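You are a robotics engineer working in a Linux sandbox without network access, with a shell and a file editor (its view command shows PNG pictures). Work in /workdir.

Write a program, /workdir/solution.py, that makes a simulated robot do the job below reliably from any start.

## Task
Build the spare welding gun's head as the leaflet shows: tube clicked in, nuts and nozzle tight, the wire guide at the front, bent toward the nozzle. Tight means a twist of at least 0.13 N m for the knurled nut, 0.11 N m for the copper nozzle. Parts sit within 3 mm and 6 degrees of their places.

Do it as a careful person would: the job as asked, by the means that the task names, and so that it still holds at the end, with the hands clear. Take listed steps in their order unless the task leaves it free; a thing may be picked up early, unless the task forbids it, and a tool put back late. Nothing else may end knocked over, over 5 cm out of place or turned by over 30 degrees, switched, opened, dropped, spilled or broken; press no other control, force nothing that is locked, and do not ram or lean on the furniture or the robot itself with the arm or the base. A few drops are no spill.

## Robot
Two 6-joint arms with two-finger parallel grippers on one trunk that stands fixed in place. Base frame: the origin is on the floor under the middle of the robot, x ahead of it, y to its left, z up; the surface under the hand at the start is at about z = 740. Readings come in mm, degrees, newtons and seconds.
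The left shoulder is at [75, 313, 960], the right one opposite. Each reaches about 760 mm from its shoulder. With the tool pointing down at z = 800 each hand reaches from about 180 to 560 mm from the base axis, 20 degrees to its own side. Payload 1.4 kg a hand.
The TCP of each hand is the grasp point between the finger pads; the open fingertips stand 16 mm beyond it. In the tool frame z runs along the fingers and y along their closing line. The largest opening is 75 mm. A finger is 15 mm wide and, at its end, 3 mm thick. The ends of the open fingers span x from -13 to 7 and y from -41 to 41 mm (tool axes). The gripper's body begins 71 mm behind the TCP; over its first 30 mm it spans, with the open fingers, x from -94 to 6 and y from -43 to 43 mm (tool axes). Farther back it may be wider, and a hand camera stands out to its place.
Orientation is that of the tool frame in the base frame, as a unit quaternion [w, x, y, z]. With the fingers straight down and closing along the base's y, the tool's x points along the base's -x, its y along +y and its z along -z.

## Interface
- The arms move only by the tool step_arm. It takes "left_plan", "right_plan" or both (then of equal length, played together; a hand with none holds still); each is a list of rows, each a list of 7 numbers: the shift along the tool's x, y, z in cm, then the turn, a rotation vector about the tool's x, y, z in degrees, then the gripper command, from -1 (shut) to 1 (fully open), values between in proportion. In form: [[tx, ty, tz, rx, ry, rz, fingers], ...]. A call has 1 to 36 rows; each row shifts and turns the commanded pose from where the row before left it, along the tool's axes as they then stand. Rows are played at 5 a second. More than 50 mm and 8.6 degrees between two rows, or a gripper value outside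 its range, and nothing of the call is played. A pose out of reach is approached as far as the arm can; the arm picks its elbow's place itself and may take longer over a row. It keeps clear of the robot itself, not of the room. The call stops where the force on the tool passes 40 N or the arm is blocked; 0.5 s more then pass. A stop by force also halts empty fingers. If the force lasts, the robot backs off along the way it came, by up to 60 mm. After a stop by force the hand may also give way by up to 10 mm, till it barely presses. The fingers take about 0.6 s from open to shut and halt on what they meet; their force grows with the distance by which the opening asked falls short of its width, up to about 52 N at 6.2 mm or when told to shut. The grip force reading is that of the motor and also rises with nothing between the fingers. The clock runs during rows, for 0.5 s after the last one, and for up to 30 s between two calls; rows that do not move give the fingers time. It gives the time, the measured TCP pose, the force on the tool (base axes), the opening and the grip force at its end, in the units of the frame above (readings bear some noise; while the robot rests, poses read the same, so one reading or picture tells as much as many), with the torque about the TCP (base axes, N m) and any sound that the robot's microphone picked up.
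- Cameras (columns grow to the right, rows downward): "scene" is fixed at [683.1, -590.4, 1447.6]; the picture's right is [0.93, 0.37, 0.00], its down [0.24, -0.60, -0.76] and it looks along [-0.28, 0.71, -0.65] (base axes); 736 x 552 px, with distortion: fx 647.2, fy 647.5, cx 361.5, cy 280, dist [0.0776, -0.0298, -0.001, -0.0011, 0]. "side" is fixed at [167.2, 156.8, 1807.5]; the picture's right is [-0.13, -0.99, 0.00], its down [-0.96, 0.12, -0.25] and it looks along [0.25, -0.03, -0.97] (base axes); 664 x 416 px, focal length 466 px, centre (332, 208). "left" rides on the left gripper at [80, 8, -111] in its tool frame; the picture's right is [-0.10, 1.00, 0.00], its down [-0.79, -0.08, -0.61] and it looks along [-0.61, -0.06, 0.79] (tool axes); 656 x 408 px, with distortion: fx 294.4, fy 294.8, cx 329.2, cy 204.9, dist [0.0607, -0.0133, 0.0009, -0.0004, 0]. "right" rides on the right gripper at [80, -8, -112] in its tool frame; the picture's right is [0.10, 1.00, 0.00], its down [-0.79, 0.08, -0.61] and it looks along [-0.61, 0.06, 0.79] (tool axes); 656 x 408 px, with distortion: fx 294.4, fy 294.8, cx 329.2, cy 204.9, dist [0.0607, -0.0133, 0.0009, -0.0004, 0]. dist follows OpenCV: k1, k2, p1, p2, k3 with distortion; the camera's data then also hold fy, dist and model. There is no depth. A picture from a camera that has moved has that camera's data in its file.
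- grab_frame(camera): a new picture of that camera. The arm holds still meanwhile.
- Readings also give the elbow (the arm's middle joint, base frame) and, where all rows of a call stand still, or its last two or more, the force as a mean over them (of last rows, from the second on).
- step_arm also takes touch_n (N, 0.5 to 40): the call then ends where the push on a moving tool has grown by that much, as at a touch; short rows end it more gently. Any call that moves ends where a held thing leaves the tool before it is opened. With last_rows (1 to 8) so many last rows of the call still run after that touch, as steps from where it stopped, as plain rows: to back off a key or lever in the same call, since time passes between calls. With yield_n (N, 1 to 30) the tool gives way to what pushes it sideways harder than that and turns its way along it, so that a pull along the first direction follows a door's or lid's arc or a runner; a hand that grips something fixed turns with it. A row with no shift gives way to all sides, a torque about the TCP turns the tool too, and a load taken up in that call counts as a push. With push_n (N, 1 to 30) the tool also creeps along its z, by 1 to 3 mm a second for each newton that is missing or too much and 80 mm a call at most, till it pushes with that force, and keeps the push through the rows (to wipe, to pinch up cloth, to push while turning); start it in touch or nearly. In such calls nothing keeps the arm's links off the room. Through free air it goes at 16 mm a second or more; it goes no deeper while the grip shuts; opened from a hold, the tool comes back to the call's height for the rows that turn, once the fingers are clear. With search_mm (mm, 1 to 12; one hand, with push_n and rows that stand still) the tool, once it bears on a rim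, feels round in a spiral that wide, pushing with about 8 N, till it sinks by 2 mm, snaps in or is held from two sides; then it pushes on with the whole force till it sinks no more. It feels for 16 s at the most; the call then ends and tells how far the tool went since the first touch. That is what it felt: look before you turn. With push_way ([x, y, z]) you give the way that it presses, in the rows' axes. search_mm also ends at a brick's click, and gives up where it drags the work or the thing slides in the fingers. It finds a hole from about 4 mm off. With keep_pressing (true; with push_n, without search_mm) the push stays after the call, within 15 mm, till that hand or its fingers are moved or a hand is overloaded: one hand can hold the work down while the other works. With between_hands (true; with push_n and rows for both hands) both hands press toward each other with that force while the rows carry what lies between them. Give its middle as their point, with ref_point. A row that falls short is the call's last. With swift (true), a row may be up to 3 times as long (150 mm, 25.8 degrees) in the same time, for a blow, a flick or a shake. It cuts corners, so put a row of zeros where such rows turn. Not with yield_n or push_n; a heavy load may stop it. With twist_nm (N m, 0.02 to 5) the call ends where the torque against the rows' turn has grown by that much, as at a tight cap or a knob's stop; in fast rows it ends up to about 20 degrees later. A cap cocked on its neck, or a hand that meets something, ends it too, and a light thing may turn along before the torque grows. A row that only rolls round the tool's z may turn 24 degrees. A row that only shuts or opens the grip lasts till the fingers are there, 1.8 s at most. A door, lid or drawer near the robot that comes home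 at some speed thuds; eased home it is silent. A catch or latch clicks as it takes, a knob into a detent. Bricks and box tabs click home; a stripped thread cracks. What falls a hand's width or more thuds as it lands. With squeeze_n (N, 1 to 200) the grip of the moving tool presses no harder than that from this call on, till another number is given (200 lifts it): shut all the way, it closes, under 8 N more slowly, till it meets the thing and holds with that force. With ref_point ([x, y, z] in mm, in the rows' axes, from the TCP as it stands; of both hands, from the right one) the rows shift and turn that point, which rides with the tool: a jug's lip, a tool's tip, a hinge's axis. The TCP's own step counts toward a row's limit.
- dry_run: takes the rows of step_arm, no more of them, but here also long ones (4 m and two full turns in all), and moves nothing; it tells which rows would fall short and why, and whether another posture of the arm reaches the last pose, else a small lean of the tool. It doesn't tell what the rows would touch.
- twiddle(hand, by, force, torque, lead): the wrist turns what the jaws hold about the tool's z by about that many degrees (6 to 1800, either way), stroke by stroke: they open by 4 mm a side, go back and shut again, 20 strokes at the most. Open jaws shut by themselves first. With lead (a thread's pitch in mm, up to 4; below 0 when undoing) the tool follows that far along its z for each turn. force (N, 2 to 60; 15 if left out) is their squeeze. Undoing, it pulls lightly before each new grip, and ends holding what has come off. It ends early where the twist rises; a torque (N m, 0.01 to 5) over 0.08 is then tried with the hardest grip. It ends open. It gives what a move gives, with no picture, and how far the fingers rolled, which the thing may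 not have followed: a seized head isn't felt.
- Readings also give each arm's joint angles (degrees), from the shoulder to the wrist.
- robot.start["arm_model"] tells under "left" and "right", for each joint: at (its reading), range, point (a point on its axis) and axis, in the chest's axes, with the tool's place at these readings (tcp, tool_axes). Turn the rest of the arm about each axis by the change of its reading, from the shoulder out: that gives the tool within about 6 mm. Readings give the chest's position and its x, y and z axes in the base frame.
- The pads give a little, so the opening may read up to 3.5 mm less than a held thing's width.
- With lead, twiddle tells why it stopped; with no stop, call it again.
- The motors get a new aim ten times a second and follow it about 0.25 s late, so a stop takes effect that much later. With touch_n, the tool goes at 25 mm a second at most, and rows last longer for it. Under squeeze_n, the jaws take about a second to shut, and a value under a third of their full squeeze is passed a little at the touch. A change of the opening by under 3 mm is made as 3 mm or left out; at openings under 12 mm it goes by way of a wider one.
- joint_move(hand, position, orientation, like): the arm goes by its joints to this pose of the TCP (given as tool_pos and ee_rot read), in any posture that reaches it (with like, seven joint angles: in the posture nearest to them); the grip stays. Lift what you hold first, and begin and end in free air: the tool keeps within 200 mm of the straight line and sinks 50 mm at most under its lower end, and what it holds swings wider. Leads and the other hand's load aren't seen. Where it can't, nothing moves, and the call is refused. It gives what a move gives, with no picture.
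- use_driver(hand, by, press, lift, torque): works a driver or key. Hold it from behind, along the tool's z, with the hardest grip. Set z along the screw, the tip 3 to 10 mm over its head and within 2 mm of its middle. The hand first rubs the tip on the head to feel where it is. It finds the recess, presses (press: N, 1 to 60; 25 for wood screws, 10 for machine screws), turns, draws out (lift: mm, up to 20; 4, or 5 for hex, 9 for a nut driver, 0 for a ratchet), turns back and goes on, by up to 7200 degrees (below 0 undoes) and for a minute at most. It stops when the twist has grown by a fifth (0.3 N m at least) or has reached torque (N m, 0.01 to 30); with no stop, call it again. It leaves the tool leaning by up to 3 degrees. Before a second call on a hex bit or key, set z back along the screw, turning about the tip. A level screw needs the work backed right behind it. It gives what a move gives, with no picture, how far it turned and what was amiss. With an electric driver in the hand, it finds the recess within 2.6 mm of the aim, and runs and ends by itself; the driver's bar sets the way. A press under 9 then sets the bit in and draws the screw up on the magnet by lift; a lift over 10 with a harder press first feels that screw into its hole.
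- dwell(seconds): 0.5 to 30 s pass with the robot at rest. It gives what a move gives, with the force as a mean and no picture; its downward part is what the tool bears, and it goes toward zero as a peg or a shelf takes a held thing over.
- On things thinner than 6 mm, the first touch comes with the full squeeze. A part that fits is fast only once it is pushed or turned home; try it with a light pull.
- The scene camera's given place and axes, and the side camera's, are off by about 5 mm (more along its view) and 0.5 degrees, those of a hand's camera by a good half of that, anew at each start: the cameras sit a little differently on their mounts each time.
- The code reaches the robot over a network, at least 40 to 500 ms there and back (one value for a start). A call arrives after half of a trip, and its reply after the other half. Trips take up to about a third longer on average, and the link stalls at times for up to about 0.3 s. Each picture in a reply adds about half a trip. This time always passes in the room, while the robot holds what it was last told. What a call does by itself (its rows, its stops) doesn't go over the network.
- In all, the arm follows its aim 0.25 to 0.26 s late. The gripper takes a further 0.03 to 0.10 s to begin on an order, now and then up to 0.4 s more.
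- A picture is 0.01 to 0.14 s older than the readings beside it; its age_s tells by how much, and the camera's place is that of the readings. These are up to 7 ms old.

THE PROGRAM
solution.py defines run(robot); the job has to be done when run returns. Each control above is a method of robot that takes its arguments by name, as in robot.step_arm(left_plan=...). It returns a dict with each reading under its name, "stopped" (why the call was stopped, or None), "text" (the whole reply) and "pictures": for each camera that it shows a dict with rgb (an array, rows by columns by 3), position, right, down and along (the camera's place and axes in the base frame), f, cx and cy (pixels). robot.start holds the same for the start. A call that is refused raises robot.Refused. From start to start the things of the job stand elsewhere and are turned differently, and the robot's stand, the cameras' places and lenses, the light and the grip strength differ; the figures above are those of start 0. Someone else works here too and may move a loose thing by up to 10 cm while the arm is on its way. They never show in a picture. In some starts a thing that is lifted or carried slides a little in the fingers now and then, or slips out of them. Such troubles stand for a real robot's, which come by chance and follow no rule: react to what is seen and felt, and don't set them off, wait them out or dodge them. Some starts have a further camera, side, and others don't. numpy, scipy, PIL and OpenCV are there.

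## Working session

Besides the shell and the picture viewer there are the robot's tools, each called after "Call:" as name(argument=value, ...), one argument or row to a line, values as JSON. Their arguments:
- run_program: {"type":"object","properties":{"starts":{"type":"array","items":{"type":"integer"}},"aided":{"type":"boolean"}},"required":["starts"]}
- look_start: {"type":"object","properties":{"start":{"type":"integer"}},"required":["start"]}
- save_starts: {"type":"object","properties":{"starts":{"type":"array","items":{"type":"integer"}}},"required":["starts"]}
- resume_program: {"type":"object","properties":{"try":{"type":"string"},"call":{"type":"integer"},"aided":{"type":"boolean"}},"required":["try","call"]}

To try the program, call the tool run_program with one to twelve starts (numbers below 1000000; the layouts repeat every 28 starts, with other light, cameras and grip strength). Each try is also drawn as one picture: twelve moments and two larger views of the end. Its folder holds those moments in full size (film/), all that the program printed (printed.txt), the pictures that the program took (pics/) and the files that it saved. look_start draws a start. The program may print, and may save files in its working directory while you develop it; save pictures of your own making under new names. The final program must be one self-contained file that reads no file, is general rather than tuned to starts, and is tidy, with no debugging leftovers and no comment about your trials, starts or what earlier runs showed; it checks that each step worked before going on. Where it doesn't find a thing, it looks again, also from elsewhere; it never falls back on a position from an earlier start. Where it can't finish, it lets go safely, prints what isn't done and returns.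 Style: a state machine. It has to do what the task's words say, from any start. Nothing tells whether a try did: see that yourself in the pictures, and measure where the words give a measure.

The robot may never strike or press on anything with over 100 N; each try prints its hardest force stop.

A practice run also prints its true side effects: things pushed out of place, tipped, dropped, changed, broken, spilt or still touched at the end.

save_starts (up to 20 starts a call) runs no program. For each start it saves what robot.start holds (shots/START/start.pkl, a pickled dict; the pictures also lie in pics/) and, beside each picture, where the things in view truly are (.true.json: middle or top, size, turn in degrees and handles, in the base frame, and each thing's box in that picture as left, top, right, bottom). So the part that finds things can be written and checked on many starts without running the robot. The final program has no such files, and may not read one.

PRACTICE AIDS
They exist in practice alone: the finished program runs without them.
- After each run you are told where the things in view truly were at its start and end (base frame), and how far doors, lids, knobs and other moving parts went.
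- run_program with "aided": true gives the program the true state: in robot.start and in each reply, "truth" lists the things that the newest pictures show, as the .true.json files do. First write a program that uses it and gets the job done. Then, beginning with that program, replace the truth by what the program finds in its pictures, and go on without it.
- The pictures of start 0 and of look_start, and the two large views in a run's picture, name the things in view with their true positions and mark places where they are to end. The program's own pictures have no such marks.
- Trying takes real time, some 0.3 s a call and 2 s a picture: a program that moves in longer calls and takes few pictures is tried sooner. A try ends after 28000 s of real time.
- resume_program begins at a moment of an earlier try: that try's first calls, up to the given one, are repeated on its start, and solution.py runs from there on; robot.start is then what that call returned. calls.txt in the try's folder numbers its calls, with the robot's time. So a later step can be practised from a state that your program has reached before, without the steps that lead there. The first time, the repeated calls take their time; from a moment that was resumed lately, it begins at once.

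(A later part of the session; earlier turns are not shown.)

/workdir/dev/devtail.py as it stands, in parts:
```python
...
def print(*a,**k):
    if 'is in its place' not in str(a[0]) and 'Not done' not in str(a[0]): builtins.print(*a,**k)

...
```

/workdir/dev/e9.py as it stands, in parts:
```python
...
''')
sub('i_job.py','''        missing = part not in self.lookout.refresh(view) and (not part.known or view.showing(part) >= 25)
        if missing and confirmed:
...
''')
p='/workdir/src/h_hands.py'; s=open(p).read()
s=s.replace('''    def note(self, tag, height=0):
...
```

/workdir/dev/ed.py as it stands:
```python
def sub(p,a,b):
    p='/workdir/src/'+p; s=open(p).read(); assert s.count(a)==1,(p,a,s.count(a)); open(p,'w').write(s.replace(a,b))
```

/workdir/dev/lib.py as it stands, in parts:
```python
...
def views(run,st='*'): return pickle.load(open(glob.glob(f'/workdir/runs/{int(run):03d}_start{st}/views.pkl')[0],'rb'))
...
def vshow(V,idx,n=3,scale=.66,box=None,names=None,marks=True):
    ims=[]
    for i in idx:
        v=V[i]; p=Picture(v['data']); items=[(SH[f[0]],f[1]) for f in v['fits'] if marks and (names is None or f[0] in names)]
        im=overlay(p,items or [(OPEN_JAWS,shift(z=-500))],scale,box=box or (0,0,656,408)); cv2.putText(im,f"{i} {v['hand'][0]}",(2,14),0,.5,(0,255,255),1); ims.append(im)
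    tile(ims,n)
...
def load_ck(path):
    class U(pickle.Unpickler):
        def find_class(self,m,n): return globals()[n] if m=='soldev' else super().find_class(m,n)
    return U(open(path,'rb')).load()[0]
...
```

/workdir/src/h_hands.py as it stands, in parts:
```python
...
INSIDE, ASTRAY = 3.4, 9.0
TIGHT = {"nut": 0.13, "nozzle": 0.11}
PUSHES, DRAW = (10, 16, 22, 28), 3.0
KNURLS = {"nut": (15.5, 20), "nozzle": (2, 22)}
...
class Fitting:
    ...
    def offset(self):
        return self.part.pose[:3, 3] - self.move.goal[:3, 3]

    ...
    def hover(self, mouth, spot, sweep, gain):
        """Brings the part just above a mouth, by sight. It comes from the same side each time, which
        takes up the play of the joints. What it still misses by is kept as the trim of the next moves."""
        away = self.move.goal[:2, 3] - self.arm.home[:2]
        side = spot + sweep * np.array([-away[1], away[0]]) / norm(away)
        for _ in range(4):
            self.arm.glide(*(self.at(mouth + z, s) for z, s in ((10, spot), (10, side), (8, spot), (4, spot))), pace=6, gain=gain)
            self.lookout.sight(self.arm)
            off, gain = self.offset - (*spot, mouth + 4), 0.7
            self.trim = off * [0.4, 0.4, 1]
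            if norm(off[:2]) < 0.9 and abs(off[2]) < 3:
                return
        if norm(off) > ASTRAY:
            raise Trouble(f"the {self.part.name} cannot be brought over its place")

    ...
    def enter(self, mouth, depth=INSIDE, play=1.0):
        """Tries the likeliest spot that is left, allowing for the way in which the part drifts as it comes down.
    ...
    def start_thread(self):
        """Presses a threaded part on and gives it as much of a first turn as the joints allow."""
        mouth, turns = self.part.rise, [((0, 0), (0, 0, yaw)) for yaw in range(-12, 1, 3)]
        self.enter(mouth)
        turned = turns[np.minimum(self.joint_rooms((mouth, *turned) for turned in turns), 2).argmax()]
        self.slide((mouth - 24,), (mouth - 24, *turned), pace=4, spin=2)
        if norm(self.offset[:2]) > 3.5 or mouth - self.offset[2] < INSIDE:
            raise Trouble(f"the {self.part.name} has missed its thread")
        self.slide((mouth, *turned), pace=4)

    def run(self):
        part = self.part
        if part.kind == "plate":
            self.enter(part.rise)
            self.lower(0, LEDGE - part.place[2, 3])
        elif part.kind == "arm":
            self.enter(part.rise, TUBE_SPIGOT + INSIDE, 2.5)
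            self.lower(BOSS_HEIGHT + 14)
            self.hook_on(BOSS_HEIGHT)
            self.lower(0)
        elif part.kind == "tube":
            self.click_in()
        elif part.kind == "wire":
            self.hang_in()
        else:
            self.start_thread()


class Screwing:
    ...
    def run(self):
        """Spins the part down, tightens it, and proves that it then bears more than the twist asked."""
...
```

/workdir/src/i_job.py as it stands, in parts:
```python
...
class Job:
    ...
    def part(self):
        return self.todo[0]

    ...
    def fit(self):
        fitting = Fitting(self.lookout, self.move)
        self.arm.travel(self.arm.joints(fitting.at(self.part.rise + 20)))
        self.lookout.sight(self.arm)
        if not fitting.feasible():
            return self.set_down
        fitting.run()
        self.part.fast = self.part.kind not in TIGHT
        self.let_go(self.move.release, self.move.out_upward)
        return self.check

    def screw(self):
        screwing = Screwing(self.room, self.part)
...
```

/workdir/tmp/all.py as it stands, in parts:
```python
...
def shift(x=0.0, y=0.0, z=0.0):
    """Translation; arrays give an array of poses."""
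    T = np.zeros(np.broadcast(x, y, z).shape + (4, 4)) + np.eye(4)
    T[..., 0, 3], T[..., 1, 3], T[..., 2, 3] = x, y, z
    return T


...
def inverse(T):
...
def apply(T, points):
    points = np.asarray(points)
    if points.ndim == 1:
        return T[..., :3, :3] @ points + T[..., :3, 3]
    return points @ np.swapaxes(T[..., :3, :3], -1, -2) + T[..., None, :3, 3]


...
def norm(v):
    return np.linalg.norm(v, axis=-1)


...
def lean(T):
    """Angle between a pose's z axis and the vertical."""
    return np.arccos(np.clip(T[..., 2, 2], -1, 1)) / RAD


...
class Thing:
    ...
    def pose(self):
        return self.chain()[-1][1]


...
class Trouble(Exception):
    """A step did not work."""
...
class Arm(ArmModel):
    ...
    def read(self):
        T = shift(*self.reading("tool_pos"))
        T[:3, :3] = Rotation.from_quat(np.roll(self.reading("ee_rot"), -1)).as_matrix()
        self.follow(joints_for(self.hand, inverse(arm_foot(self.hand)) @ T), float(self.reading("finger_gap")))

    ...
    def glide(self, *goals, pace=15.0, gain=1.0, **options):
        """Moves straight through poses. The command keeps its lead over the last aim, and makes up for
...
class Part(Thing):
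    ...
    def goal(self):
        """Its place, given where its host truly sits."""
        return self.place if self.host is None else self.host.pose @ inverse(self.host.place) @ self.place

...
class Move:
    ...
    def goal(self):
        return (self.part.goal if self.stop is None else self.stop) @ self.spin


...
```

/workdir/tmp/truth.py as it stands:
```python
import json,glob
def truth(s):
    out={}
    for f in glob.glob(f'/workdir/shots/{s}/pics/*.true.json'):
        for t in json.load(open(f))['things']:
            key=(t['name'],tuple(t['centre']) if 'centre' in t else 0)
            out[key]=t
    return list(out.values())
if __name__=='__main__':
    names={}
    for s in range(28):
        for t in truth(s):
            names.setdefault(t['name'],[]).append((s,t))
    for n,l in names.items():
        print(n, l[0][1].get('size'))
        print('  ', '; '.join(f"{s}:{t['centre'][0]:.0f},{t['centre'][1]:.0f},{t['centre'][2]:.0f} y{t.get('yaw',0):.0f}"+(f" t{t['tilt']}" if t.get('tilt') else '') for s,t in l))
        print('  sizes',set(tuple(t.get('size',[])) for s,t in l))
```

```bash
cd /workdir/runs; sed -n 205,335p 049_start64/trace.txt | cut -c1-170
```

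```text
   v91 gun q0.86 c0.70 n116; scal q0.78 c0.66 n92; guid q0.83 c0.81 n92; copp q0.84 c0.94 n92; wire q0.83 c0.91 n120
[340] t=665 TAKE scale tube
  [343] glance tool-in-goal [-0.6 1.0 -18.0 -0.2 -0.3 -0.5] goal moved [0.0 0.0 -0.0] v92 gun q0.87 c0.80 n61; scal q0.77 c0.61 n92
[349] t=676 FIT scale tube
  [350] DROPPED scale tube at [237.9 -10.0 55.9]
[352] TROUBLE the scale tube slipped out of the fingers v92 gun q0.87 c0.80 n61; scal q0.77 c0.61 n92
[352] t=680 RECOVER scale tube
[355] t=685 PLAN scale tube
[355] t=685 FIND scale tube
  [361] confirm True v94..95 from [346.5 -4.8 7.5] to [347.0 -4.0 7.5] lean 90 q0.80 | q0.84
[361] t=696 PLAN scale tube
  right width 15 open 33 tilt 10->80 tcp [0.0 14.1 50.5] FIT at [381.5 5.0 7.5] lean 90
[361] t=696 APPROACH scale tube
   v96 scal q0.70 c0.68 n100; guid q0.84 c0.93 n113; wire q0.81 c0.95 n130
[363] t=706 TAKE scale tube
  [366] glance tool-in-goal [-1.5 -1.2 -19.1 -0.0 0.1 -0.1] goal moved [0.1 -0.1 0.0] v97 scal q0.83 c0.91 n98
[372] t=716 FIT scale tube
  [376] hover  off [-0.5 -0.4 5.8] rot [-0.1 -0.3 0.2] lead [1.2 4.0 -0.8] F [1.7 1.2 1.1] v99 scal q0.84 c0.77 n60 
  [377] land   off [-1.2 2.4 4.1] rot [0.4 0.3 0.2] lead [1.3 2.5 -4.9] F [-1.0 -0.1 2.8] 
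  [378] land   off [-1.9 2.4 6.7] rot [0.8 0.5 0.5] lead [1.7 2.8 -7.5] F [-1.0 -1.0 3.2] 
  [386] hover  off [1.7 -2.6 3.9] rot [-0.1 -0.5 -0.0] lead [0.5 2.5 1.0] F [0.0 -0.3 -0.1] v103 scal q0.83 c0.76 n69 
  [387] land   off [0.6 -0.2 2.1] rot [0.4 -0.2 0.1] lead [0.9 1.2 -1.4] F [-0.5 1.1 0.4] 
  [388] land   off [0.2 -0.9 3.6] rot [0.8 0.1 0.1] lead [1.0 2.1 -2.7] F [1.5 0.6 1.1] 
  [389] lower  off [-0.6 -1.2 0.3] rot [0.2 -0.2 0.3] lead [1.2 3.1 0.4] F [-2.1 -0.8 0.3] 
  [390] lower  off [-1.1 1.5 7.7] rot [0.9 0.4 0.4] lead [1.1 0.9 -6.8] F [-4.3 -1.4 1.4] 
  [391] lower  off [-1.7 1.1 2.5] rot [1.0 0.4 0.5] lead [1.6 1.4 -1.6] F [1.8 1.0 0.3] 
  [392] press moved [1.2 -2.0 -5.3] rot [-1.0 -0.5 -0.1] dq [-0.1 3.6 2.6 10.5 1.8 -0.1] F [0.3 0.4 8.8] gap 13.6
   [393] stopped: stopped in row 6 (right hand): the arm was blocked (c=m)
   [393] !! heard: snap
  [393] press moved [-1.0 -1.9 -1.5] rot [-0.1 -0.1 0.2] dq [0.0 0.0 0.0 0.0 0.0 0.0] F [-0.5 -1.2 0.6] gap 13.6
  [394] press moved [0.7 -0.4 -1.6] rot [-0.3 -0.1 -0.2] dq [-0.2 0.0 -0.2 0.4 0.1 -0.1] F [-0.8 0.8 0.5] gap 13.6
[395] t=756 CHECK scale tube
  inspect [0.1 0.0 0.3 0.1 -0.1 -0.0] v104 q0.87 c1.00 
== checkpoint 8 call 396 t=755.7 real=1490
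[396] t=756 NEXT_PART guide arm
[396] t=756 PLAN guide arm
  left width 17.7 open 53 tilt 40->40 tcp [-0.0 -40.5 18.6] FIT at [75.4 138.0 -0.2] lean 0
[396] t=756 APPROACH guide arm
   v105 gun q0.82 c0.28 n55; guid q0.83 c0.67 n169
[399] t=773 TAKE guide arm
  [402] glance tool-in-goal [-3.1 0.2 -18.4 0.1 -0.4 -0.0] goal moved [-0.0 0.0 0.0] v106 gun q0.74 c0.47 n61; guid q0.80 c0.56 n155
[408] t=784 FIT guide arm
   [409] stopped: stopped in row 6 (left hand): the held thing left the tool (c=m)
[409] TROUBLE the guide arm slipped out of the fingers v106 gun q0.74 c0.47 n61; guid q0.80 c0.56 n155
[409] t=790 RECOVER guide arm
[412] t=794 PLAN guide arm
[412] t=794 FIND guide arm
  [419] confirm True v108..109 from [69.5 73.4 5.7] to [69.6 73.3 5.6] lean 0 q0.82 | q0.86
[419] t=810 PLAN guide arm
  right width 17.7 open 36 tilt 40->40 tcp [-0.0 -41.8 18.6] FIT at [57.7 78.7 -0.1] lean 0
[419] t=810 APPROACH guide arm
   v110 gun q0.85 c0.80 n69; guid q0.82 c0.74 n148
[421] t=817 TAKE guide arm
  [424] glance tool-in-goal [2.1 0.3 -19.5 -0.3 0.0 0.3] goal moved [-0.0 -0.1 0.0] v111 gun q0.83 c0.77 n57; guid q0.83 c0.69 n132
[433] t=831 FIT guide arm
  [443] hover  off [1.3 -0.9 1.9] rot [-0.1 -0.3 -0.5] lead [0.1 6.6 17.5] F [2.6 4.1 0.8] v116 guid q0.85 c0.50 n72 
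  [444] land   off [1.0 -1.1 1.9] rot [0.1 -0.0 -0.4] lead [-0.4 7.8 16.2] F [2.5 3.0 1.1] 
  [445] lower  off [1.2 -0.3 4.1] rot [0.2 0.1 -0.4] lead [-0.8 6.9 13.9] F [4.6 6.7 1.4] 
  [446] lower  off [1.0 -0.5 3.8] rot [0.2 0.1 -0.4] lead [-0.7 7.2 14.2] F [0.7 1.0 -1.0] 
  [447] lower  off [0.4 0.5 5.2] rot [0.3 0.2 -0.3] lead [-0.3 6.2 12.8] F [0.7 0.8 -0.9] 
  [448] lower  off [0.8 0.4 3.0] rot [0.3 0.2 -0.3] lead [-0.7 6.2 15.0] F [-1.7 -2.4 -2.1] 
  [449] hook_o off [0.4 -0.0 6.1] rot [2.4 2.3 0.1] lead [-3.1 9.7 12.6] F [-2.9 -2.5 -2.1] 
  [450] lower  off [0.9 -0.2 8.0] rot [0.6 0.6 0.0] lead [-1.4 7.2 10.3] F [-3.7 -4.5 -0.6] 
  [451] lower  off [0.5 -0.8 8.0] rot [0.5 0.6 0.0] lead [-1.1 7.6 10.2] F [-0.9 -1.1 -0.8] 
  [452] lower  off [1.4 -1.3 3.3] rot [0.3 0.3 0.1] lead [-1.9 8.1 14.8] F [-1.8 -2.5 -2.7] 
[453] t=871 CHECK guide arm
  inspect [-0.4 -0.1 0.0 0.4 0.1 0.0] v117 q0.85 c0.55 
== checkpoint 9 call 454 t=870.8 real=1724
[454] t=871 NEXT_PART copper nozzle
[454] t=871 PLAN copper nozzle
  left width 22 open 40 tilt 28->28 tcp [-8.0 -4.6 20.2] FIT at [206.6 -121.6 -0.1] lean 0
[454] t=871 APPROACH copper nozzle
   v118 copp q0.85 c0.97 n90; wire q0.81 c0.80 n113
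[457] t=883 TAKE copper nozzle
  [460] glance tool-in-goal [1.8 0.9 -18.4 0.1 0.3 -0.1] goal moved [0.0 0.0 -0.0] v119 copp q0.85 c0.96 n89
[466] t=894 FIT copper nozzle
  [467] DROPPED copper nozzle at [188.1 -94.8 57.9]
[469] TROUBLE the copper nozzle slipped out of the fingers v119 copp q0.85 c0.96 n89
[469] t=898 RECOVER copper nozzle
[472] t=903 PLAN copper nozzle
[472] t=903 FIND copper nozzle
  [479] confirm True v121..122 from [187.5 -102.2 14.3] to [187.9 -101.9 14.2] lean 0 q0.86 | q0.82
[479] t=917 PLAN copper nozzle
  left width 22 open 40 tilt 30->30 tcp [1.6 -6.1 21.9] FIT at [188.3 -102.2 -0.0] lean 0
[479] t=917 APPROACH copper nozzle
   v123 copp q0.85 c0.97 n42
[482] t=930 TAKE copper nozzle
  [485] glance tool-in-goal [0.7 3.0 -20.2 0.2 -0.0 -0.1] goal moved [-0.2 0.2 -0.0] v124 copp q0.87 c0.98 n46
  [487] glance tool-in-goal [-2.3 -0.7 -16.2 0.5 -0.1 0.1] goal moved [-0.1 0.2 0.0] v125 copp q0.88 c0.98 n46
[493] t=941 FIT copper nozzle
  [502] hover  off [0.1 -0.1 1.5] rot [0.0 -0.2 -0.2] lead [1.2 -1.4 4.8] F [2.4 -0.6 -0.2] v129 copp q0.85 c0.84 n36 
  [503] land   off [0.4 -0.0 3.7] rot [0.2 -0.2 -0.1] lead [1.1 -1.4 1.1] F [0.5 0.5 0.6] 
  [504] land   off [0.6 -0.3 6.3] rot [0.3 -0.3 -0.1] lead [0.8 -1.1 -1.5] F [-2.7 1.3 1.8] 
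  [512] hover  off [-0.8 1.0 4.5] rot [0.0 0.0 -0.0] lead [1.2 -0.6 4.5] F [-1.2 -0.3 0.0] v133 copp q0.86 c0.84 n36 
  [513] land   off [-0.1 0.1 3.5] rot [0.2 -0.4 0.0] lead [1.3 -0.2 1.1] F [4.7 0.6 1.9] 
  [514] land   off [-0.4 0.4 5.8] rot [0.2 -0.4 0.2] lead [1.5 -0.4 -1.1] F [1.5 0.5 3.0] 
  [522] hover  off [-1.1 -0.1 5.5] rot [-0.3 -0.4 0.2] lead [2.2 -0.3 4.3] F [-4.7 1.7 -2.5] v137 copp q0.83 c0.83 n36 
  [523] land   off [0.3 1.7 7.1] rot [0.4 -1.2 0.2] lead [1.7 -2.1 -3.3] F [2.1 0.9 2.4] 
  [525] hover  off [-0.7 -1.2 2.0] rot [-0.4 -0.2 0.2] lead [1.7 0.0 7.1] F [-2.8 1.2 -1.5] v138 copp q0.84 c0.83 n36 
  [526] land   off [-0.0 -0.3 3.3] rot [-0.0 -0.2 0.2] lead [1.3 -0.5 4.0] F [2.8 0.5 1.6] 
  [527] land   off [0.2 -0.5 6.3] rot [0.1 -0.4 0.3] lead [1.1 -0.2 1.0] F [3.0 0.1 2.7] 
  [535] hover  off [-0.3 0.1 1.3] rot [-0.1 -0.1 -0.2] lead [-2.2 -1.3 16.3] F [4.3 -1.6 -2.2] v142 copp q0.82 c0.84 n36 
  [536] land   off [-0.8 -0.2 4.7] rot [0.2 -0.1 0.1] lead [-2.5 -0.6 12.0] F [3.0 -1.4 -1.7] 
  [544] hover  off [-0.7 -0.2 1.7] rot [0.0 -0.1 -0.3] lead [-5.3 0.6 20.0] F [10.1 -4.2 -3.3] v146 copp q0.83 c0.81 n36 
  [545] land   off [-1.2 -0.2 6.3] rot [0.2 -0.5 0.0] lead [-5.4 1.2 14.4] F [2.8 -1.6 -2.6] 
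  [553] hover  off [-0.5 0.0 1.4] rot [-0.4 0.5 0.1] lead [-0.6 -3.9 25.3] F [5.4 -2.4 -3.7] v150 copp q0.83 c0.81 n31 
  [554] land   off [-1.0 -1.0 6.9] rot [0.5 0.2 0.2] lead [0.8 -2.6 19.0] F [2.5 -1.1 -3.3] 
  [562] hover  off [-0.4 -0.3 1.6] rot [-0.2 0.7 0.1] lead [3.2 -4.9 30.3] F [4.9 -1.5 -4.4] v154 copp q0.82 c0.79 n31 
  [563] land   off [-0.4 -0.7 6.9] rot [0.1 0.3 0.2] lead [3.9 -4.2 23.9] F [4.3 0.3 -1.9] 
  [571] hover  off [-0.4 -0.5 1.8] rot [-0.1 0.5 0.0] lead [6.4 -5.9 35.3] F [5.4 -1.4 -5.1] v158 copp q0.79 c0.83 n31 
  [572] land   off [-0.0 -1.0 7.0] rot [0.3 0.4 0.1] lead [6.1 -4.6 28.3] F [4.8 -0.7 -2.6] 
  [580] hover  off [-0.5 -0.6 1.3] rot [0.2 0.6 0.4] lead [8.9 -6.3 39.8] F [5.1 -0.9 -6.4] v162 copp q0.85 c0.80 n29 
  [581] land   off [0.2 -1.3 6.5] rot [0.4 0.4 0.4] lead [9.4 -5.4 33.5] F [3.6 -0.3 -5.7] 
  [589] hover  off [-0.1 -0.7 1.4] rot [-0.2 0.8 0.1] lead [11.0 -8.3 47.5] F [6.1 -1.6 -8.4] v166 copp q0.79 c0.92 n26 
  [590] land   off [-0.2 -1.2 6.9] rot [0.4 0.4 0.2] lead [13.2 -7.1 39.2] F [5.2 -1.3 -5.5] 
  [598] hover  off [0.2 -0.3 0.9] rot [-0.3 0.5 0.2] lead [15.5 -9.5 51.6] F [6.1 -0.6 -8.3] v170 copp q0.77 c0.90 n27 
  [599] land   off [0.4 -0.9 6.4] rot [0.1 0.3 0.4] lead [16.4 -8.5 45.7] F [5.7 0.4 -7.9] 
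  [607] hover  off [0.1 -0.4 0.2] rot [-0.4 -0.1 0.0] lead [13.0 -7.4 62.6] F [5.6 -2.5 -10.9] v174 copp q0.79 c0.89 n37 
  [608] land   off [-0.2 -0.2 5.0] rot [-0.3 -0.2 0.0] lead [11.7 -5.3 56.9] F [3.2 -2.3 -8.4] 
  [616] hover  off [0.1 -0.2 -0.4] rot [-0.7 0.3 -0.5] lead [8.4 -5.9 70.2] F [7.8 -4.2 -12.0] v178 copp q0.78 c0.92 n37 
  [617] land   off [0.2 -0.6 5.2] rot [-0.3 -0.0 -0.2] lead [8.4 -4.0 66.1] F [5.5 -2.9 -11.1] 
   [620] !! heard: pop
  [625] hover  off [-0.6 1.7 16.6] rot [0.6 -0.8 0.1] lead [2.4 -0.3 3.6] F [2.9 0.0 0.6] v182 copp q0.81 c0.91 n36 
[625] TROUBLE the copper nozzle cannot be brought over its place v182 gun q0.88 c0.81 n118; guid q0.83 c0.79 n71; knur q0.84 c0.84 n41; fron q0.89 c0.97 n28; copp q0.81 c
[625] t=1152 RECOVER copper nozzle
[628] t=1157 SET_DOWN copper nozzle
[630] TROUBLE the left arm did not get to its goal v182 gun q0.88 c0.81 n118; guid q0.83 c0.79 n71; knur q0.84 c0.84 n41; fron q0.89 c0.97 n28; copp q0.81 c0.91 n36
[630] t=1162 RECOVER copper nozzle
[633] t=1166 SET_DOWN copper nozzle
[635] TROUBLE the left arm did not get to its goal v182 gun q0.88 c0.81 n118; guid q0.83 c0.79 n71; knur q0.84 c0.84 n41; fron q0.89 c0.97 n28; copp q0.81 c0.91 n36
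[635] t=1170 RECOVER copper nozzle
```

```bash
cd /workdir/runs; grep -A14 "FIT copper nozzle" 047_start29/trace.txt | cut -c1-150; grep -A12 "FIT knurled" 047_start29/trace.txt | cut -c1-150; cat > ../dev/ld.py <<'E'
import re,glob,sys
import numpy as np
for kind,mouth in (('copper nozzle',8),('knurled nut',9)):
  print(kind)
  for d in sorted(glob.glob('/workdir/runs/04[6-9]_start*')):
    L=open(d+'/trace.txt').read().split('\n'); cur=None; out=[]
    for l in L:
        m=re.match(r'\[\d+\] t=\d+ (\w+) (.*)',l)
        if m:
            if cur and seq: out.append(' '.join(seq))
            cur=m.group(1)=='FIT' and m.group(2)==kind; seq=[]; k=0; continue
        if cur:
            m=re.match(r'\s+\[\d+\] (\w+)\s+off \[(.*?)\]',l)
            if m:
                o=list(map(float,m.group(2).split())); t=m.group(1)
                if t=='land':
                    st=mouth-5.6-3*k; dep=mouth-(o[2]+st) if int(d.split('/')[-1][:3])>=48 else o[2]
                    if k: seq[-1]+='/%.1f'%dep
                    else: seq.append('%.1f'%dep)
                    k+=1
                else:
                    k=0
                    if t=='start_' and 'S' not in seq[-1]: seq.append('S%.1f'%(24-o[2]))
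            if 'TROUBLE' in l: seq.append('TROUBLE')
    print(d[-11:],' | '.join(out))
E
python ../dev/ld.py
```

```text
copper nozzle
046_start28 -4.0
046_start31 -3.9
046_start33 -0.4 1.7 -3.7
046_start37 -4.0
046_start38 
046_start39 -4.5
046_start41 -4.3
046_start43 -4.5
047_start29 
047_start30 -4.0
047_start32 -0.4 -3.6
047_start34 -3.9
047_start35 -3.7
047_start36 -4.3
047_start40 -3.9
047_start42 -0.5 -3.9
047_start44 -3.6
047_start45 -4.4
047_start46 -4.1
047_start47 -4.2
048_start48 6.6 9.3
048_start49 9.4
048_start50 
048_start51 
048_start52 TROUBLE | 9.7
048_start53 
048_start54 
048_start55 TROUBLE | 9.6
048_start57 
048_start59 
048_start61 6.7 9.9
048_start67 
049_start51 
049_start53 1.0 3.7 S5.3
049_start54 TROUBLE | 1.7/3.5 S5.2
049_start56 TROUBLE | 0.5 3.5/3.7 S4.4
049_start57 
049_start58 TROUBLE | 2.6/3.1 3.2/3.6 S4.4
049_start59 TROUBLE | 0.5 3.2/4.2 S5.4
049_start60 
049_start62 
049_start63 0.4 2.9/3.3 3.8 S5.4
049_start64 TROUBLE | 1.9/2.3 2.1/2.8 -1.5 2.3/2.3 0.9 -0.7 -1.3 -1.3 -1.4 -0.9 -1.3 -0.8 0.6 0.4 TROUBLE | 4.8 S24.6
049_start67 -1.1 2.4/2.5 2.7/3.2 2.5/2.5 2.9/2.7 2.9/3.0 2.7/2.9 2.4/2.5 2.7/2.9 2.4/2.5 2.4/2.5 2.3/2.5 2.1/2.2 2.1/2.5 TROUBLE | 2.7/2.7 2.8/3.2 1.7/3.0 2.1/3.5 S3.6
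knurled nut
046_start28 -0.6 -4.7 | -0.5 -3.8
046_start31 -1.0 -0.7 -4.1 | -0.5 -3.7
046_start33 -0.4 -4.1 | -4.2
046_start37 0.0 -3.9 | -4.4
046_start38 
046_start39 -4.7 | -4.2
046_start41 -0.6 -4.2 | -4.5
046_start43 -4.9 | -2.0 -2.8 -6.6
047_start29 
047_start30 -4.7 | 0.2 -4.2
047_start32 -4.0 | -5.0
047_start34 -0.6 -5.1 | -0.7 -4.4
047_start35 -3.7 | -4.0
047_start36 -1.7 -4.7 | -0.4 -0.6 -0.2 -4.2
047_start40 -5.1 | -0.6 -4.1
047_start42 -4.4 | -5.1
047_start44 -3.7 | -4.1
047_start45 -4.1 | -4.1
047_start46 -5.1 | 0.4 -3.7
047_start47 -4.7 | -4.2
048_start48 9.9 | TROUBLE | 6.6 5.8 5.7 6.0 6.8 6.0 6.1 5.4 10.2
048_start49 7.3 9.1 | 6.2 6.0 10.2
048_start50 6.9 7.7 7.9 7.8 11.9 | TROUBLE
048_start51 TROUBLE | 6.6 6.5 6.5 6.6 6.5 6.8 6.3 11.7
048_start52 10.3 | 10.2
048_start53 6.8 7.5 11.1 | 8.3 11.5
048_start54 TROUBLE | 9.9 | 9.8
048_start55 TROUBLE | 6.6 9.9 | 6.2 9.9
048_start57 
048_start59 10.1 | 5.6 6.8 5.3 9.8
048_start61 TROUBLE | 7.8 9.5 | 9.9
048_start67 5.6 9.8 | 6.8 10.5
049_start51 TROUBLE | 4.3 S5.8
049_start53 1.7/1.7 2.0/5.1 S7.5 | 2.2/2.1 5.3 S7.2
049_start54 TROUBLE | -0.1 4.2 S5.7 | 4.2 S5.3
049_start56 2.0/2.4 1.2 2.0/5.4 S6.7 | 0.9 4.4 S5.7
049_start57 0.3 4.0 S4.6 | 0.6 4.7 S5.5
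049_start58 4.7 S6.2 | 4.7 S5.7
049_start59 4.9 S6.1 | 4.7 S5.8
049_start60 TROUBLE | 2.2/6.0 S7.1 | 5.2 S8.0
049_start62 TROUBLE
049_start63 TROUBLE | 6.1 S7.2 | 4.8 S5.8
049_start64 2.2/2.4 3.1/6.7 S7.9 | 3.8 S5.0
049_start67 4.6 S4.6 | 4.4 S5.2
```

```bash
cd /workdir/runs; cat 049_start53/printed.txt; n=$(grep -n "tube cannot be brought" 049_start53/trace.txt | head -1 | cut -d: -f1); sed -n "$((n-22)),$((n+30))p" 049_start53/trace.txt | cut -c1-190
```

```text
dropped front plate [  -5. -111.  158.]
[146] Trouble in fit: the front plate slipped out of the fingers.
dropped scale tube [129.   1. 153.]
[256] Trouble in fit: the scale tube slipped out of the fingers.
[303] Trouble in fit: the scale tube cannot be brought over its place.
[315] Trouble in approach: the scale tube is not where it was.
dropped guide arm [245. -77.  91.]
[375] Trouble in fit: the guide arm slipped out of the fingers.
end: calls 507 t=1017.9 real=2158 todo 0
[242] t=482 PLAN scale tube
  left width 15 open 33 tilt 36->36 tcp [-1.1 -1.1 48.8] FIT at [250.4 -15.3 7.8] lean 0
[242] t=482 APPROACH scale tube
   v70 scal q0.83 c0.39 n94; guid q0.86 c0.86 n166; wire q0.84 c0.93 n100
[244] t=492 TAKE scale tube
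  [247] glance tool-in-goal [-1.0 0.1 -20.3 0.0 -0.1 0.1] goal moved [-0.0 -0.0 0.0] v71 scal q0.82 c0.26 n94
[253] t=505 FIT scale tube
  [254] DROPPED scale tube at [128.7 1.4 152.9]
[256] TROUBLE the scale tube slipped out of the fingers v71 scal q0.82 c0.26 n94
[256] t=510 RECOVER scale tube
[259] t=515 PLAN scale tube
[259] t=515 FIND scale tube
  [274] confirm False v75..78 from [274.2 31.2 7.7] to [274.7 38.5 7.5] lean 90 q0.70 | q0.24X q0.71 | q0.48X q0.69 | q0.54X q0.77
  [282] confirm True v80..82 from [255.6 30.9 7.5] to [248.2 26.5 22.0] lean 80 q0.76 | q0.24X q0.74 | q0.79
[282] t=560 PLAN scale tube
  right width 15 open 51 tilt 49->52 tcp [-9.8 9.8 58.3] FIT at [213.3 30.2 15.6] lean 80
[282] t=560 APPROACH scale tube
   v83 scal q0.63 c0.99 n90; wire q0.78 c0.93 n99
[284] t=573 TAKE scale tube
  [287] glance tool-in-goal [-0.7 -1.2 -18.5 -0.4 -0.3 0.4] goal moved [0.3 -0.6 0.9] v84 scal q0.56 c0.93 n103
[293] t=585 FIT scale tube
  [303] hover  off [2.1 0.9 16.4] rot [-5.5 -5.9 -0.3] lead [-0.1 2.0 0.6] F [0.4 -0.2 0.7] v89 scal q0.74 c0.88 n94 
[303] TROUBLE the scale tube cannot be brought over its place v89 knur q0.78 c0.87 n67; knur q0.85 c0.46 n41; scal q0.74 c0.88 n94
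[303] t=603 RECOVER scale tube
[306] t=608 SET_DOWN scale tube
[312] t=621 PLAN scale tube
  left width 15 open 33 tilt 50->40 tcp [-0.7 0.7 54.3] FIT at [200.0 -135.0 17.0] lean 90
[312] t=621 APPROACH scale tube
[315] TROUBLE the scale tube is not where it was v91 gun q0.80 c0.84 n31; scal FAIL q0.52 c0.67 n101; guid q0.88 c0.79 n95; copp q0.85 c0.97 n87; wire q0.89 c0.74 n57
[315] t=636 RECOVER scale tube
[318] t=642 PLAN scale tube
[318] t=642 FIND scale tube
  [325] confirm True v93..94 from [176.3 -161.9 7.5] to [176.5 -162.0 7.4] lean 90 q0.78 | q0.80
[325] t=657 PLAN scale tube
  right width 15 open 33 tilt 20->70 tcp [0.0 13.8 52.9] FIT at [199.8 -135.0 7.4] lean 90
[325] t=657 APPROACH scale tube
   v95 scal q0.77 c0.94 n106; copp q0.81 c0.98 n92
[327] t=667 TAKE scale tube
  [330] glance tool-in-goal [-2.7 -0.0 -19.3 0.2 0.0 -0.2] goal moved [0.1 0.1 -0.0] v96 scal q0.76 c0.93 n105
[335] t=678 FIT scale tube
  [345] hover  off [0.0 -0.8 3.1] rot [-0.1 -0.0 0.2] lead [0.8 1.2 0.4] F [-0.5 0.0 0.4] v101 scal q0.83 c0.70 n61 
  [346] land   off [0.0 0.7 4.3] rot [0.1 0.3 0.3] lead [0.0 0.4 -3.4] F [-0.7 0.6 0.5] 
  [350] hover  off [0.8 -0.0 3.9] rot [0.2 -0.1 -0.4] lead [-0.8 -0.2 1.8] F [1.0 0.5 -0.3] v103 scal q0.84 c0.71 n56 
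  [351] land   off [-0.5 0.7 3.7] rot [0.8 0.3 -0.3] lead [-0.0 -0.6 -1.6] F [-0.3 0.4 0.7] 
  [352] land   off [-0.5 0.1 4.2] rot [0.8 0.3 -0.1] lead [0.0 -0.1 -2.1] F [-0.8 0.4 0.1] 
  [353] lower  off [-0.9 -0.4 1.6] rot [0.5 0.1 0.1] lead [0.2 0.8 0.5] F [-5.7 -2.6 -0.1] 
  [354] lower  off [-1.6 1.2 7.6] rot [0.8 0.6 0.3] lead [0.4 -0.6 -5.4] F [1.7 0.5 2.5] 
  [355] lower  off [-2.3 0.5 2.4] rot [0.7 0.5 0.5] lead [1.1 -0.1 -0.3] F [-1.2 -0.3 -0.8] 
  [356] press moved [0.8 -2.2 -5.2] rot [-0.9 -0.7 -0.3] dq [-0.1 3.6 3.0 10.4 2.1 -0.4] F [1.9 1.1 8.8] gap 13.7
   [357] stopped: stopped in row 7 (right hand): the arm was blocked (c=m)
   [357] !! heard: snap
  [357] press moved [-0.8 -1.5 -1.8] rot [-0.2 -0.0 0.1] dq [0.0 0.0 0.0 0.0 0.0 0.0] F [-1.6 -0.6 1.4] gap 13.7
  [358] press moved [0.2 -0.8 -1.7] rot [-0.2 -0.1 0.0] dq [-0.0 -0.3 -0.0 0.5 0.2 -0.2] F [-0.2 0.3 -0.1] gap 13.7
```

```bash
cd /workdir/dev; python - <<'E'
from ed import sub
f='h_hands.py'
sub(f,'''        if norm(off) > ASTRAY:
            raise''','''        if norm(off) > ASTRAY or off[2] < -5:
            raise''')
sub(f,'''        self.enter(mouth)
        turned''','''        depth = ON_THREAD[self.part.kind]
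        self.enter(mouth, depth)
        turned''')
sub(f,"mouth - self.offset[2] < INSIDE:\n            raise Trouble(f\"the {self.part.name} has missed","mouth - self.offset[2] < depth:\n            raise Trouble(f\"the {self.part.name} has missed")
sub(f,'''TIGHT = {"nut": 0.13, "nozzle": 0.11}
''','''ON_THREAD, TIGHT = {"nut": 3.1, "nozzle": 2.0}, {"nut": 0.13, "nozzle": 0.11}
''')
f='i_job.py'
sub(f,'''        fitting.run()
        self.part.fast = self.part.kind not in TIGHT
''','''        fitting.run()
        return self.release

    def release(self):
        self.part.fast = self.part.kind not in TIGHT
''')
sub(f,'''        part = self.part
        rise = part.goal[2, 3] + part.rise + 15 - part.pose[2, 3] if arm.load and part.over_head else 30
        arm.glide(shift(z=max(rise, 10)) @ arm.tool, pace=8, gain=0)
''','''        part, before = self.part, arm.tool
        mouth = part.goal[2, 3] + part.rise
        rise = mouth + 15 - part.pose[2, 3] if arm.load and part.over_head else 30
        arm.glide(shift(z=max(rise, 10)) @ before, pace=8, gain=0)
        if arm.load and self.failed == self.fit and part.over_head and part.pose[2, 3] < mouth:
            arm.glide(before, pace=8, gain=0)
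            return self.release
''')
E
cd ../runs; cat 049_start51/printed.txt; n=$(grep -n "neither hand can take" 049_start51/trace.txt | head -1 | cut -d: -f1); sed -n "$((n-22)),$((n+14))p" 049_start51/trace.txt | cut -c1-190
```

```text
dropped focus lens [-64. -72. 168.]
[79] Trouble in fit: the focus lens slipped out of the fingers.
[147] Trouble in approach: the cover glass is not where it was.
dropped knurled nut [  59. -120.   90.]
[230] Trouble in fit: the knurled nut slipped out of the fingers.
[268] Trouble in plan: neither hand can take the knurled nut.
[271] Trouble in nudge: neither hand can push the knurled nut.
[274] Trouble in plan: neither hand can take the knurled nut.
[277] Trouble in nudge: neither hand can push the knurled nut.
[280] Trouble in plan: neither hand can take the knurled nut.
[283] Trouble in nudge: neither hand can push the knurled nut.
[286] Trouble in plan: neither hand can take the knurled nut.
[289] Trouble in nudge: neither hand can push the knurled nut.
end: calls 290 t=480.8 real=950 todo 5
[230] t=358 RECOVER knurled nut
[233] t=362 PLAN knurled nut
[233] t=362 FIND knurled nut
  [240] confirm True v64..65 from [59.5 -119.6 12.9] to [59.2 -119.1 12.8] lean 0 q0.77 | q0.77
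[240] t=376 PLAN knurled nut
  left width 20 open 38 tilt 28->28 tcp [-7.4 0.0 24.7] FIT at [59.4 -119.1 -0.0] lean 0
[240] t=376 APPROACH knurled nut
   v66 gun q0.78 c0.70 n88; knur q0.81 c0.86 n84; copp q0.76 c0.86 n51; wire q0.83 c0.78 n112
[243] t=406 TAKE knurled nut
  [246] glance tool-in-goal [-0.2 0.8 -18.0 0.3 -0.1 0.3] goal moved [0.0 -0.0 0.0] v67 gun q0.77 c0.79 n69; knur q0.81 c0.88 n86
[253] t=415 FIT knurled nut
  [263] hover  off [0.3 -0.4 2.6] rot [0.0 0.2 -0.0] lead [1.2 0.6 3.0] F [2.9 -0.7 1.7] v72 knur q0.79 c0.95 n57 
  [264] land   off [0.1 -0.3 1.3] rot [0.3 0.2 -0.0] lead [1.0 0.6 1.6] F [2.2 -0.6 -0.4] 
  [265] start_ off [0.7 0.3 18.2] rot [1.0 -0.5 -11.3] lead [0.9 0.3 -15.2] F [-4.0 2.8 3.1] 
  [266] start_ off [0.0 0.0 -4.3] rot [-0.1 0.2 -12.0] lead [1.1 0.2 7.0] F [-4.1 0.4 -4.2] 
[267] t=438 CHECK knurled nut
  inspect [0.5 0.5 3.3 -0.3 0.8 -0.0] v73 q0.79 c0.97 
== checkpoint 5s call 268 t=437.9 real=884
[268] t=438 SCREW knurled nut
== checkpoint 6 call 268 t=437.9 real=884
[268] t=438 NEXT_PART knurled nut
[268] t=438 PLAN knurled nut
[268] TROUBLE neither hand can take the knurled nut v73 fron q0.79 c0.77 n128; gun q0.88 c0.60 n55; cove q0.81 c0.24 n41; coll q0.80 c0.82 n34; focu q0.73 c0.51 n47; seal q0.81 c0.57 n35; kn
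[268] t=438 RECOVER knurled nut
[271] t=445 NUDGE knurled nut
[271] TROUBLE neither hand can push the knurled nut v73 fron q0.79 c0.77 n128; gun q0.88 c0.60 n55; cove q0.81 c0.24 n41; coll q0.80 c0.82 n34; focu q0.73 c0.51 n47; seal q0.81 c0.57 n35; kn
[271] t=445 RECOVER knurled nut
[274] t=450 PLAN knurled nut
[274] TROUBLE neither hand can take the knurled nut v73 fron q0.79 c0.77 n128; gun q0.88 c0.60 n55; cove q0.81 c0.24 n41; coll q0.80 c0.82 n34; focu q0.73 c0.51 n47; seal q0.81 c0.57 n35; kn
[274] t=450 RECOVER knurled nut
[277] t=456 NUDGE knurled nut
[277] TROUBLE neither hand can push the knurled nut v73 fron q0.79 c0.77 n128; gun q0.88 c0.60 n55; cove q0.81 c0.24 n41; coll q0.80 c0.82 n34; focu q0.73 c0.51 n47; seal q0.81 c0.57 n35; kn
[277] t=456 RECOVER knurled nut
[280] t=461 PLAN knurled nut
[280] TROUBLE neither hand can take the knurled nut v73 fron q0.79 c0.77 n128; gun q0.88 c0.60 n55; cove q0.81 c0.24 n41; coll q0.80 c0.82 n34; focu q0.73 c0.51 n47; seal q0.81 c0.57 n35; kn
[280] t=461 RECOVER knurled nut
[283] t=467 NUDGE knurled nut
```

```bash
cd /workdir/dev; cat > n1.py <<'E'
exec(open('/workdir/dev/lib.py').read())
job=load_ck('/workdir/runs/049_start51/ck_6.pkl'); room=job.room
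for t in room.things: print(t.name,t.known,t.fitted,t.pose[:3,3],'lean %.0f'%lean(t.pose),apply(inverse(room.base.pose),t.pose[:3,3]))
V=views(49,51)
for i,v in enumerate(V):
    s=[(f[2],round(f[3],2),round(f[4],2),f[6],f[7][:3].round(0)) for f in v['fits'] if f[0]=='knurled nut']
    if s: print(i,s)
E
python n1.py
```

```text
gun True True [0. 0. 0.] lean 0 [491.55  14.84 740.83]
leaflet True False [-40.09 225.04   0.  ] lean 0 [716.85  53.4  740.57]
block True False [250.76  18.19  -0.  ] lean 0 [ 508.03 -236.04  740.81]
stand False False [249.65  19.19  -0.01] lean 0 [ 509.04 -234.93  740.81]
collimator lens True True [-0.39  0.28 81.95] lean 0 [491.92  15.23 822.77]
focus lens True True [-0.36 -0.29 94.04] lean 0 [491.37  15.21 834.87]
seal frame True True [ -0.23   0.35 105.9 ] lean 1 [492.02  15.07 846.73]
cover glass True True [  0.09   0.21 115.02] lean 0 [491.88  14.76 855.85]
front plate True True [  0.07   0.11 126.72] lean 0 [491.79  14.77 867.55]
knurled nut True True [-25.46   0.52 142.25] lean 1 [492.4   40.3  883.08]
knurled nut True False [-299.76  452.64    0.  ] lean 0 [946.22 311.51 740.31]
scale tube True False [250.14 -15.11   7.89] lean 0 [ 474.75 -235.19  748.74]
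guide arm True False [-145.96  -63.67   -0.07] lean 0 [428.87 161.23 740.82]
copper nozzle True False [213.7  -80.26  14.93] lean 108 [ 409.85 -198.3   755.86]
wire guide True False [250.28  55.07   7.9 ] lean 0 [ 544.92 -235.8   748.68]
0 [(np.True_, np.float64(0.82), np.float64(0.97), 75, array([-0.,  0., -1.])), (np.True_, np.float64(0.72), np.float64(0.92), 79, array([-1.,  0., -0.]))]
2 [(np.True_, np.float64(0.79), np.float64(0.95), 52, array([ 0., -0., -0.]))]
3 [(np.True_, np.float64(0.81), np.float64(0.92), 81, array([0., 0., 0.]))]
4 [(np.True_, np.float64(0.82), np.float64(0.95), 79, array([-1., -0., -0.]))]
7 [(np.True_, np.float64(0.84), np.float64(0.72), 87, array([ 0.,  0., -1.])), (np.True_, np.float64(0.86), np.float64(0.82), 55, array([ 0.,  0., -0.]))]
8 [(np.True_, np.float64(0.87), np.float64(0.84), 35, array([ 0., -0., -0.]))]
10 [(np.True_, np.float64(0.82), np.float64(0.84), 78, array([ 0., -0.,  0.]))]
12 [(np.True_, np.float64(0.81), np.float64(0.63), 78, array([-0.,  0., -0.]))]
23 [(np.True_, np.float64(0.83), np.float64(0.78), 81, array([ 0., -0., -0.])), (np.False_, np.float64(0.37), np.float64(0.04), 74, array([-0., -5.,  0.])), (np.True_, np.float64(0.66), np.float64(0.78), 37, array([ 3.,  3., -1.]))]
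39 [(np.False_, np.float64(0.19), np.float64(0.98), 87, array([ 3., -0.,  0.]))]
43 [(np.False_, np.float64(0.43), np.float64(0.16), 38, array([9., 4., 1.]))]
61 [(np.True_, np.float64(0.83), np.float64(0.65), 82, array([-0., -1.,  0.]))]
62 [(np.True_, np.float64(0.81), np.float64(0.66), 84, array([-0., -0.,  0.]))]
63 [(np.True_, np.float64(0.81), np.float64(0.98), 76, array([ 0., -0., -1.]))]
64 [(np.True_, np.float64(0.77), np.float64(0.98), 79, array([-0.,  1., -1.]))]
65 [(np.True_, np.float64(0.77), np.float64(0.99), 80, array([ 0.,  0., -0.]))]
66 [(np.True_, np.float64(0.81), np.float64(0.86), 84, array([-0., -0.,  0.]))]
67 [(np.True_, np.float64(0.81), np.float64(0.88), 86, array([-0., -0.,  0.]))]
68 [(np.True_, np.float64(0.78), np.float64(0.92), 57, array([-1.,  0.,  0.]))]
69 [(np.True_, np.float64(0.77), np.float64(0.94), 57, array([-1.,  0.,  0.]))]
70 [(np.True_, np.float64(0.77), np.float64(0.95), 57, array([-0.,  0.,  0.]))]
71 [(np.True_, np.float64(0.74), np.float64(0.95), 57, array([-1.,  0.,  0.]))]
72 [(np.True_, np.float64(0.79), np.float64(0.95), 57, array([-0.,  0.,  0.]))]
73 [(np.True_, np.float64(0.79), np.float64(0.97), 82, array([0., 0., 4.])), (np.True_, np.float64(0.79), np.float64(0.96), 82, array([-0.,  0.,  4.])), (np.True_, np.float64(0.79), np.float64(0.96), 83, array([-0.,  0.,  4.])), (np.True_, np.float64(0.79), np.float64(0.97), 82, array([0., 0., 4.]))]
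```

```bash
cd /workdir/dev; cat > v1.py <<'E'
exec(open('/workdir/dev/lib.py').read())
V=views(49,51); vshow(V,[12,23],2,1.0,names=['knurled nut'])
E
python v1.py
```

```text
(no output)
```

View /workdir/tmp/a.png

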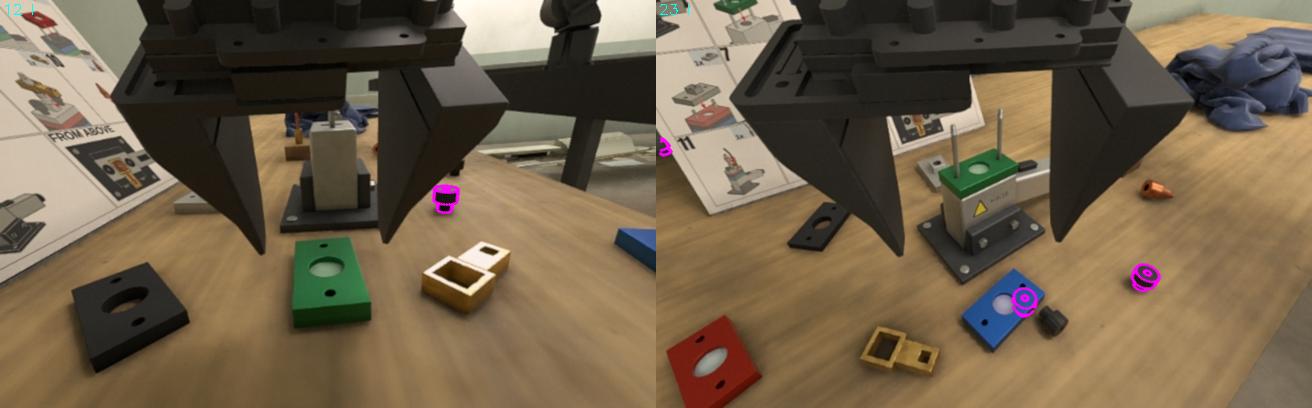

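```bash
cd /workdir/runs; cat 049_start57/printed.txt; n=$(grep -n "tube slipped" 049_start57/trace.txt | head -1 | cut -d: -f1); sed -n "$((n-3)),$((n+24))p" 049_start57/trace.txt | cut -c1-190; ls 049_start57/film
```

```text
[37] Trouble in take: the collimator lens slipped out of the fingers.
[79] Trouble in fit: the collimator lens slipped out of the fingers.
dropped focus lens [ 58. 116. 130.]
[152] Trouble in fit: the focus lens slipped out of the fingers.
[175] Trouble in set_down: the focus lens slipped out of the fingers.
[281] Trouble in fit: the cover glass slipped out of the fingers.
dropped scale tube [213.  -1.  78.]
[460] Trouble in fit: the scale tube slipped out of the fingers.
[544] Trouble in find: the scale tube was not found.
[627] Trouble in find: the scale tube was not found.
[710] Trouble in find: the scale tube was not found.
[793] Trouble in find: the scale tube was not found.
[876] Trouble in find: the scale tube was not found.
[959] Trouble in find: the scale tube was not found.
[1042] Trouble in find: the scale tube was not found.
end: calls 1043 t=2023.0 real=3159 todo 4
  [451] glance tool-in-goal [-1.2 -0.1 -17.3 -0.3 -0.3 0.2] goal moved [-0.0 0.0 0.0] v122 gun q0.80 c0.71 n91; scal q0.75 c0.68 n89
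[457] t=891 FIT scale tube
  [458] DROPPED scale tube at [212.8 -1.2 77.5]
[460] TROUBLE the scale tube slipped out of the fingers v122 gun q0.80 c0.71 n91; scal q0.75 c0.68 n89
[460] t=896 RECOVER scale tube
[463] t=901 PLAN scale tube
[463] t=901 FIND scale tube
  [475] confirm False v125..128 from [141.8 25.9 7.5] to [141.8 25.9 7.5] lean 90  |  |  | 
  [489] confirm False v132..135 from [141.5 25.8 7.4] to [138.4 30.8 6.8] lean 91  | q0.65 | q0.58X | 
  [499] confirm False v137..140 from [143.1 24.5 7.5] to [138.3 30.9 6.8] lean 91  | q0.65 | q0.55X | 
  [509] confirm False v142..145 from [143.1 25.2 7.5] to [142.7 25.6 7.4] lean 90  | q0.69 | q0.59X | 
[544] TROUBLE the scale tube was not found v159 gun q0.79 c0.90 n48
[544] t=1059 RECOVER scale tube
[547] t=1065 PLAN scale tube
[547] t=1065 FIND scale tube
  [560] confirm False v162..165 from [142.0 25.8 7.4] to [140.5 28.1 7.2] lean 90  | q0.63 | q0.64X | 
  [574] confirm False v169..172 from [142.9 24.5 7.5] to [138.6 30.7 6.8] lean 91  | q0.64 | q0.55X | 
  [584] confirm False v174..177 from [142.0 25.5 7.5] to [139.8 28.5 7.1] lean 90  | q0.64 | q0.56X | 
  [600] confirm False v181..184 from [143.5 24.2 7.5] to [140.7 28.1 7.2] lean 90  | q0.66 | q0.65X | 
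[627] TROUBLE the scale tube was not found v196 gun q0.86 c1.00 n36
[627] t=1219 RECOVER scale tube
[630] t=1225 PLAN scale tube
[630] t=1225 FIND scale tube
  [643] confirm False v199..202 from [141.9 25.9 7.4] to [141.9 25.9 7.4] lean 90  |  |  | 
  [657] confirm False v206..209 from [143.0 24.9 7.5] to [142.3 26.0 7.4] lean 90  | q0.68 | q0.58X | 
  [667] confirm False v211..214 from [141.7 25.7 7.5] to [141.7 25.6 7.5] lean 90  |  |  | 
  [683] confirm False v218..221 from [143.5 24.0 7.5] to [140.4 28.4 7.1] lean 91  | q0.64 | q0.68X | 
[710] TROUBLE the scale tube was not found v233 gun q0.81 c0.97 n42
00_0s.png
01_54s.png
02_121s.png
03_192s.png
04_304s.png
05_471s.png
06_721s.png
07_905s.png
08_1116s.png
09_1377s.png
10_1695s.png
11_2023s.png
```

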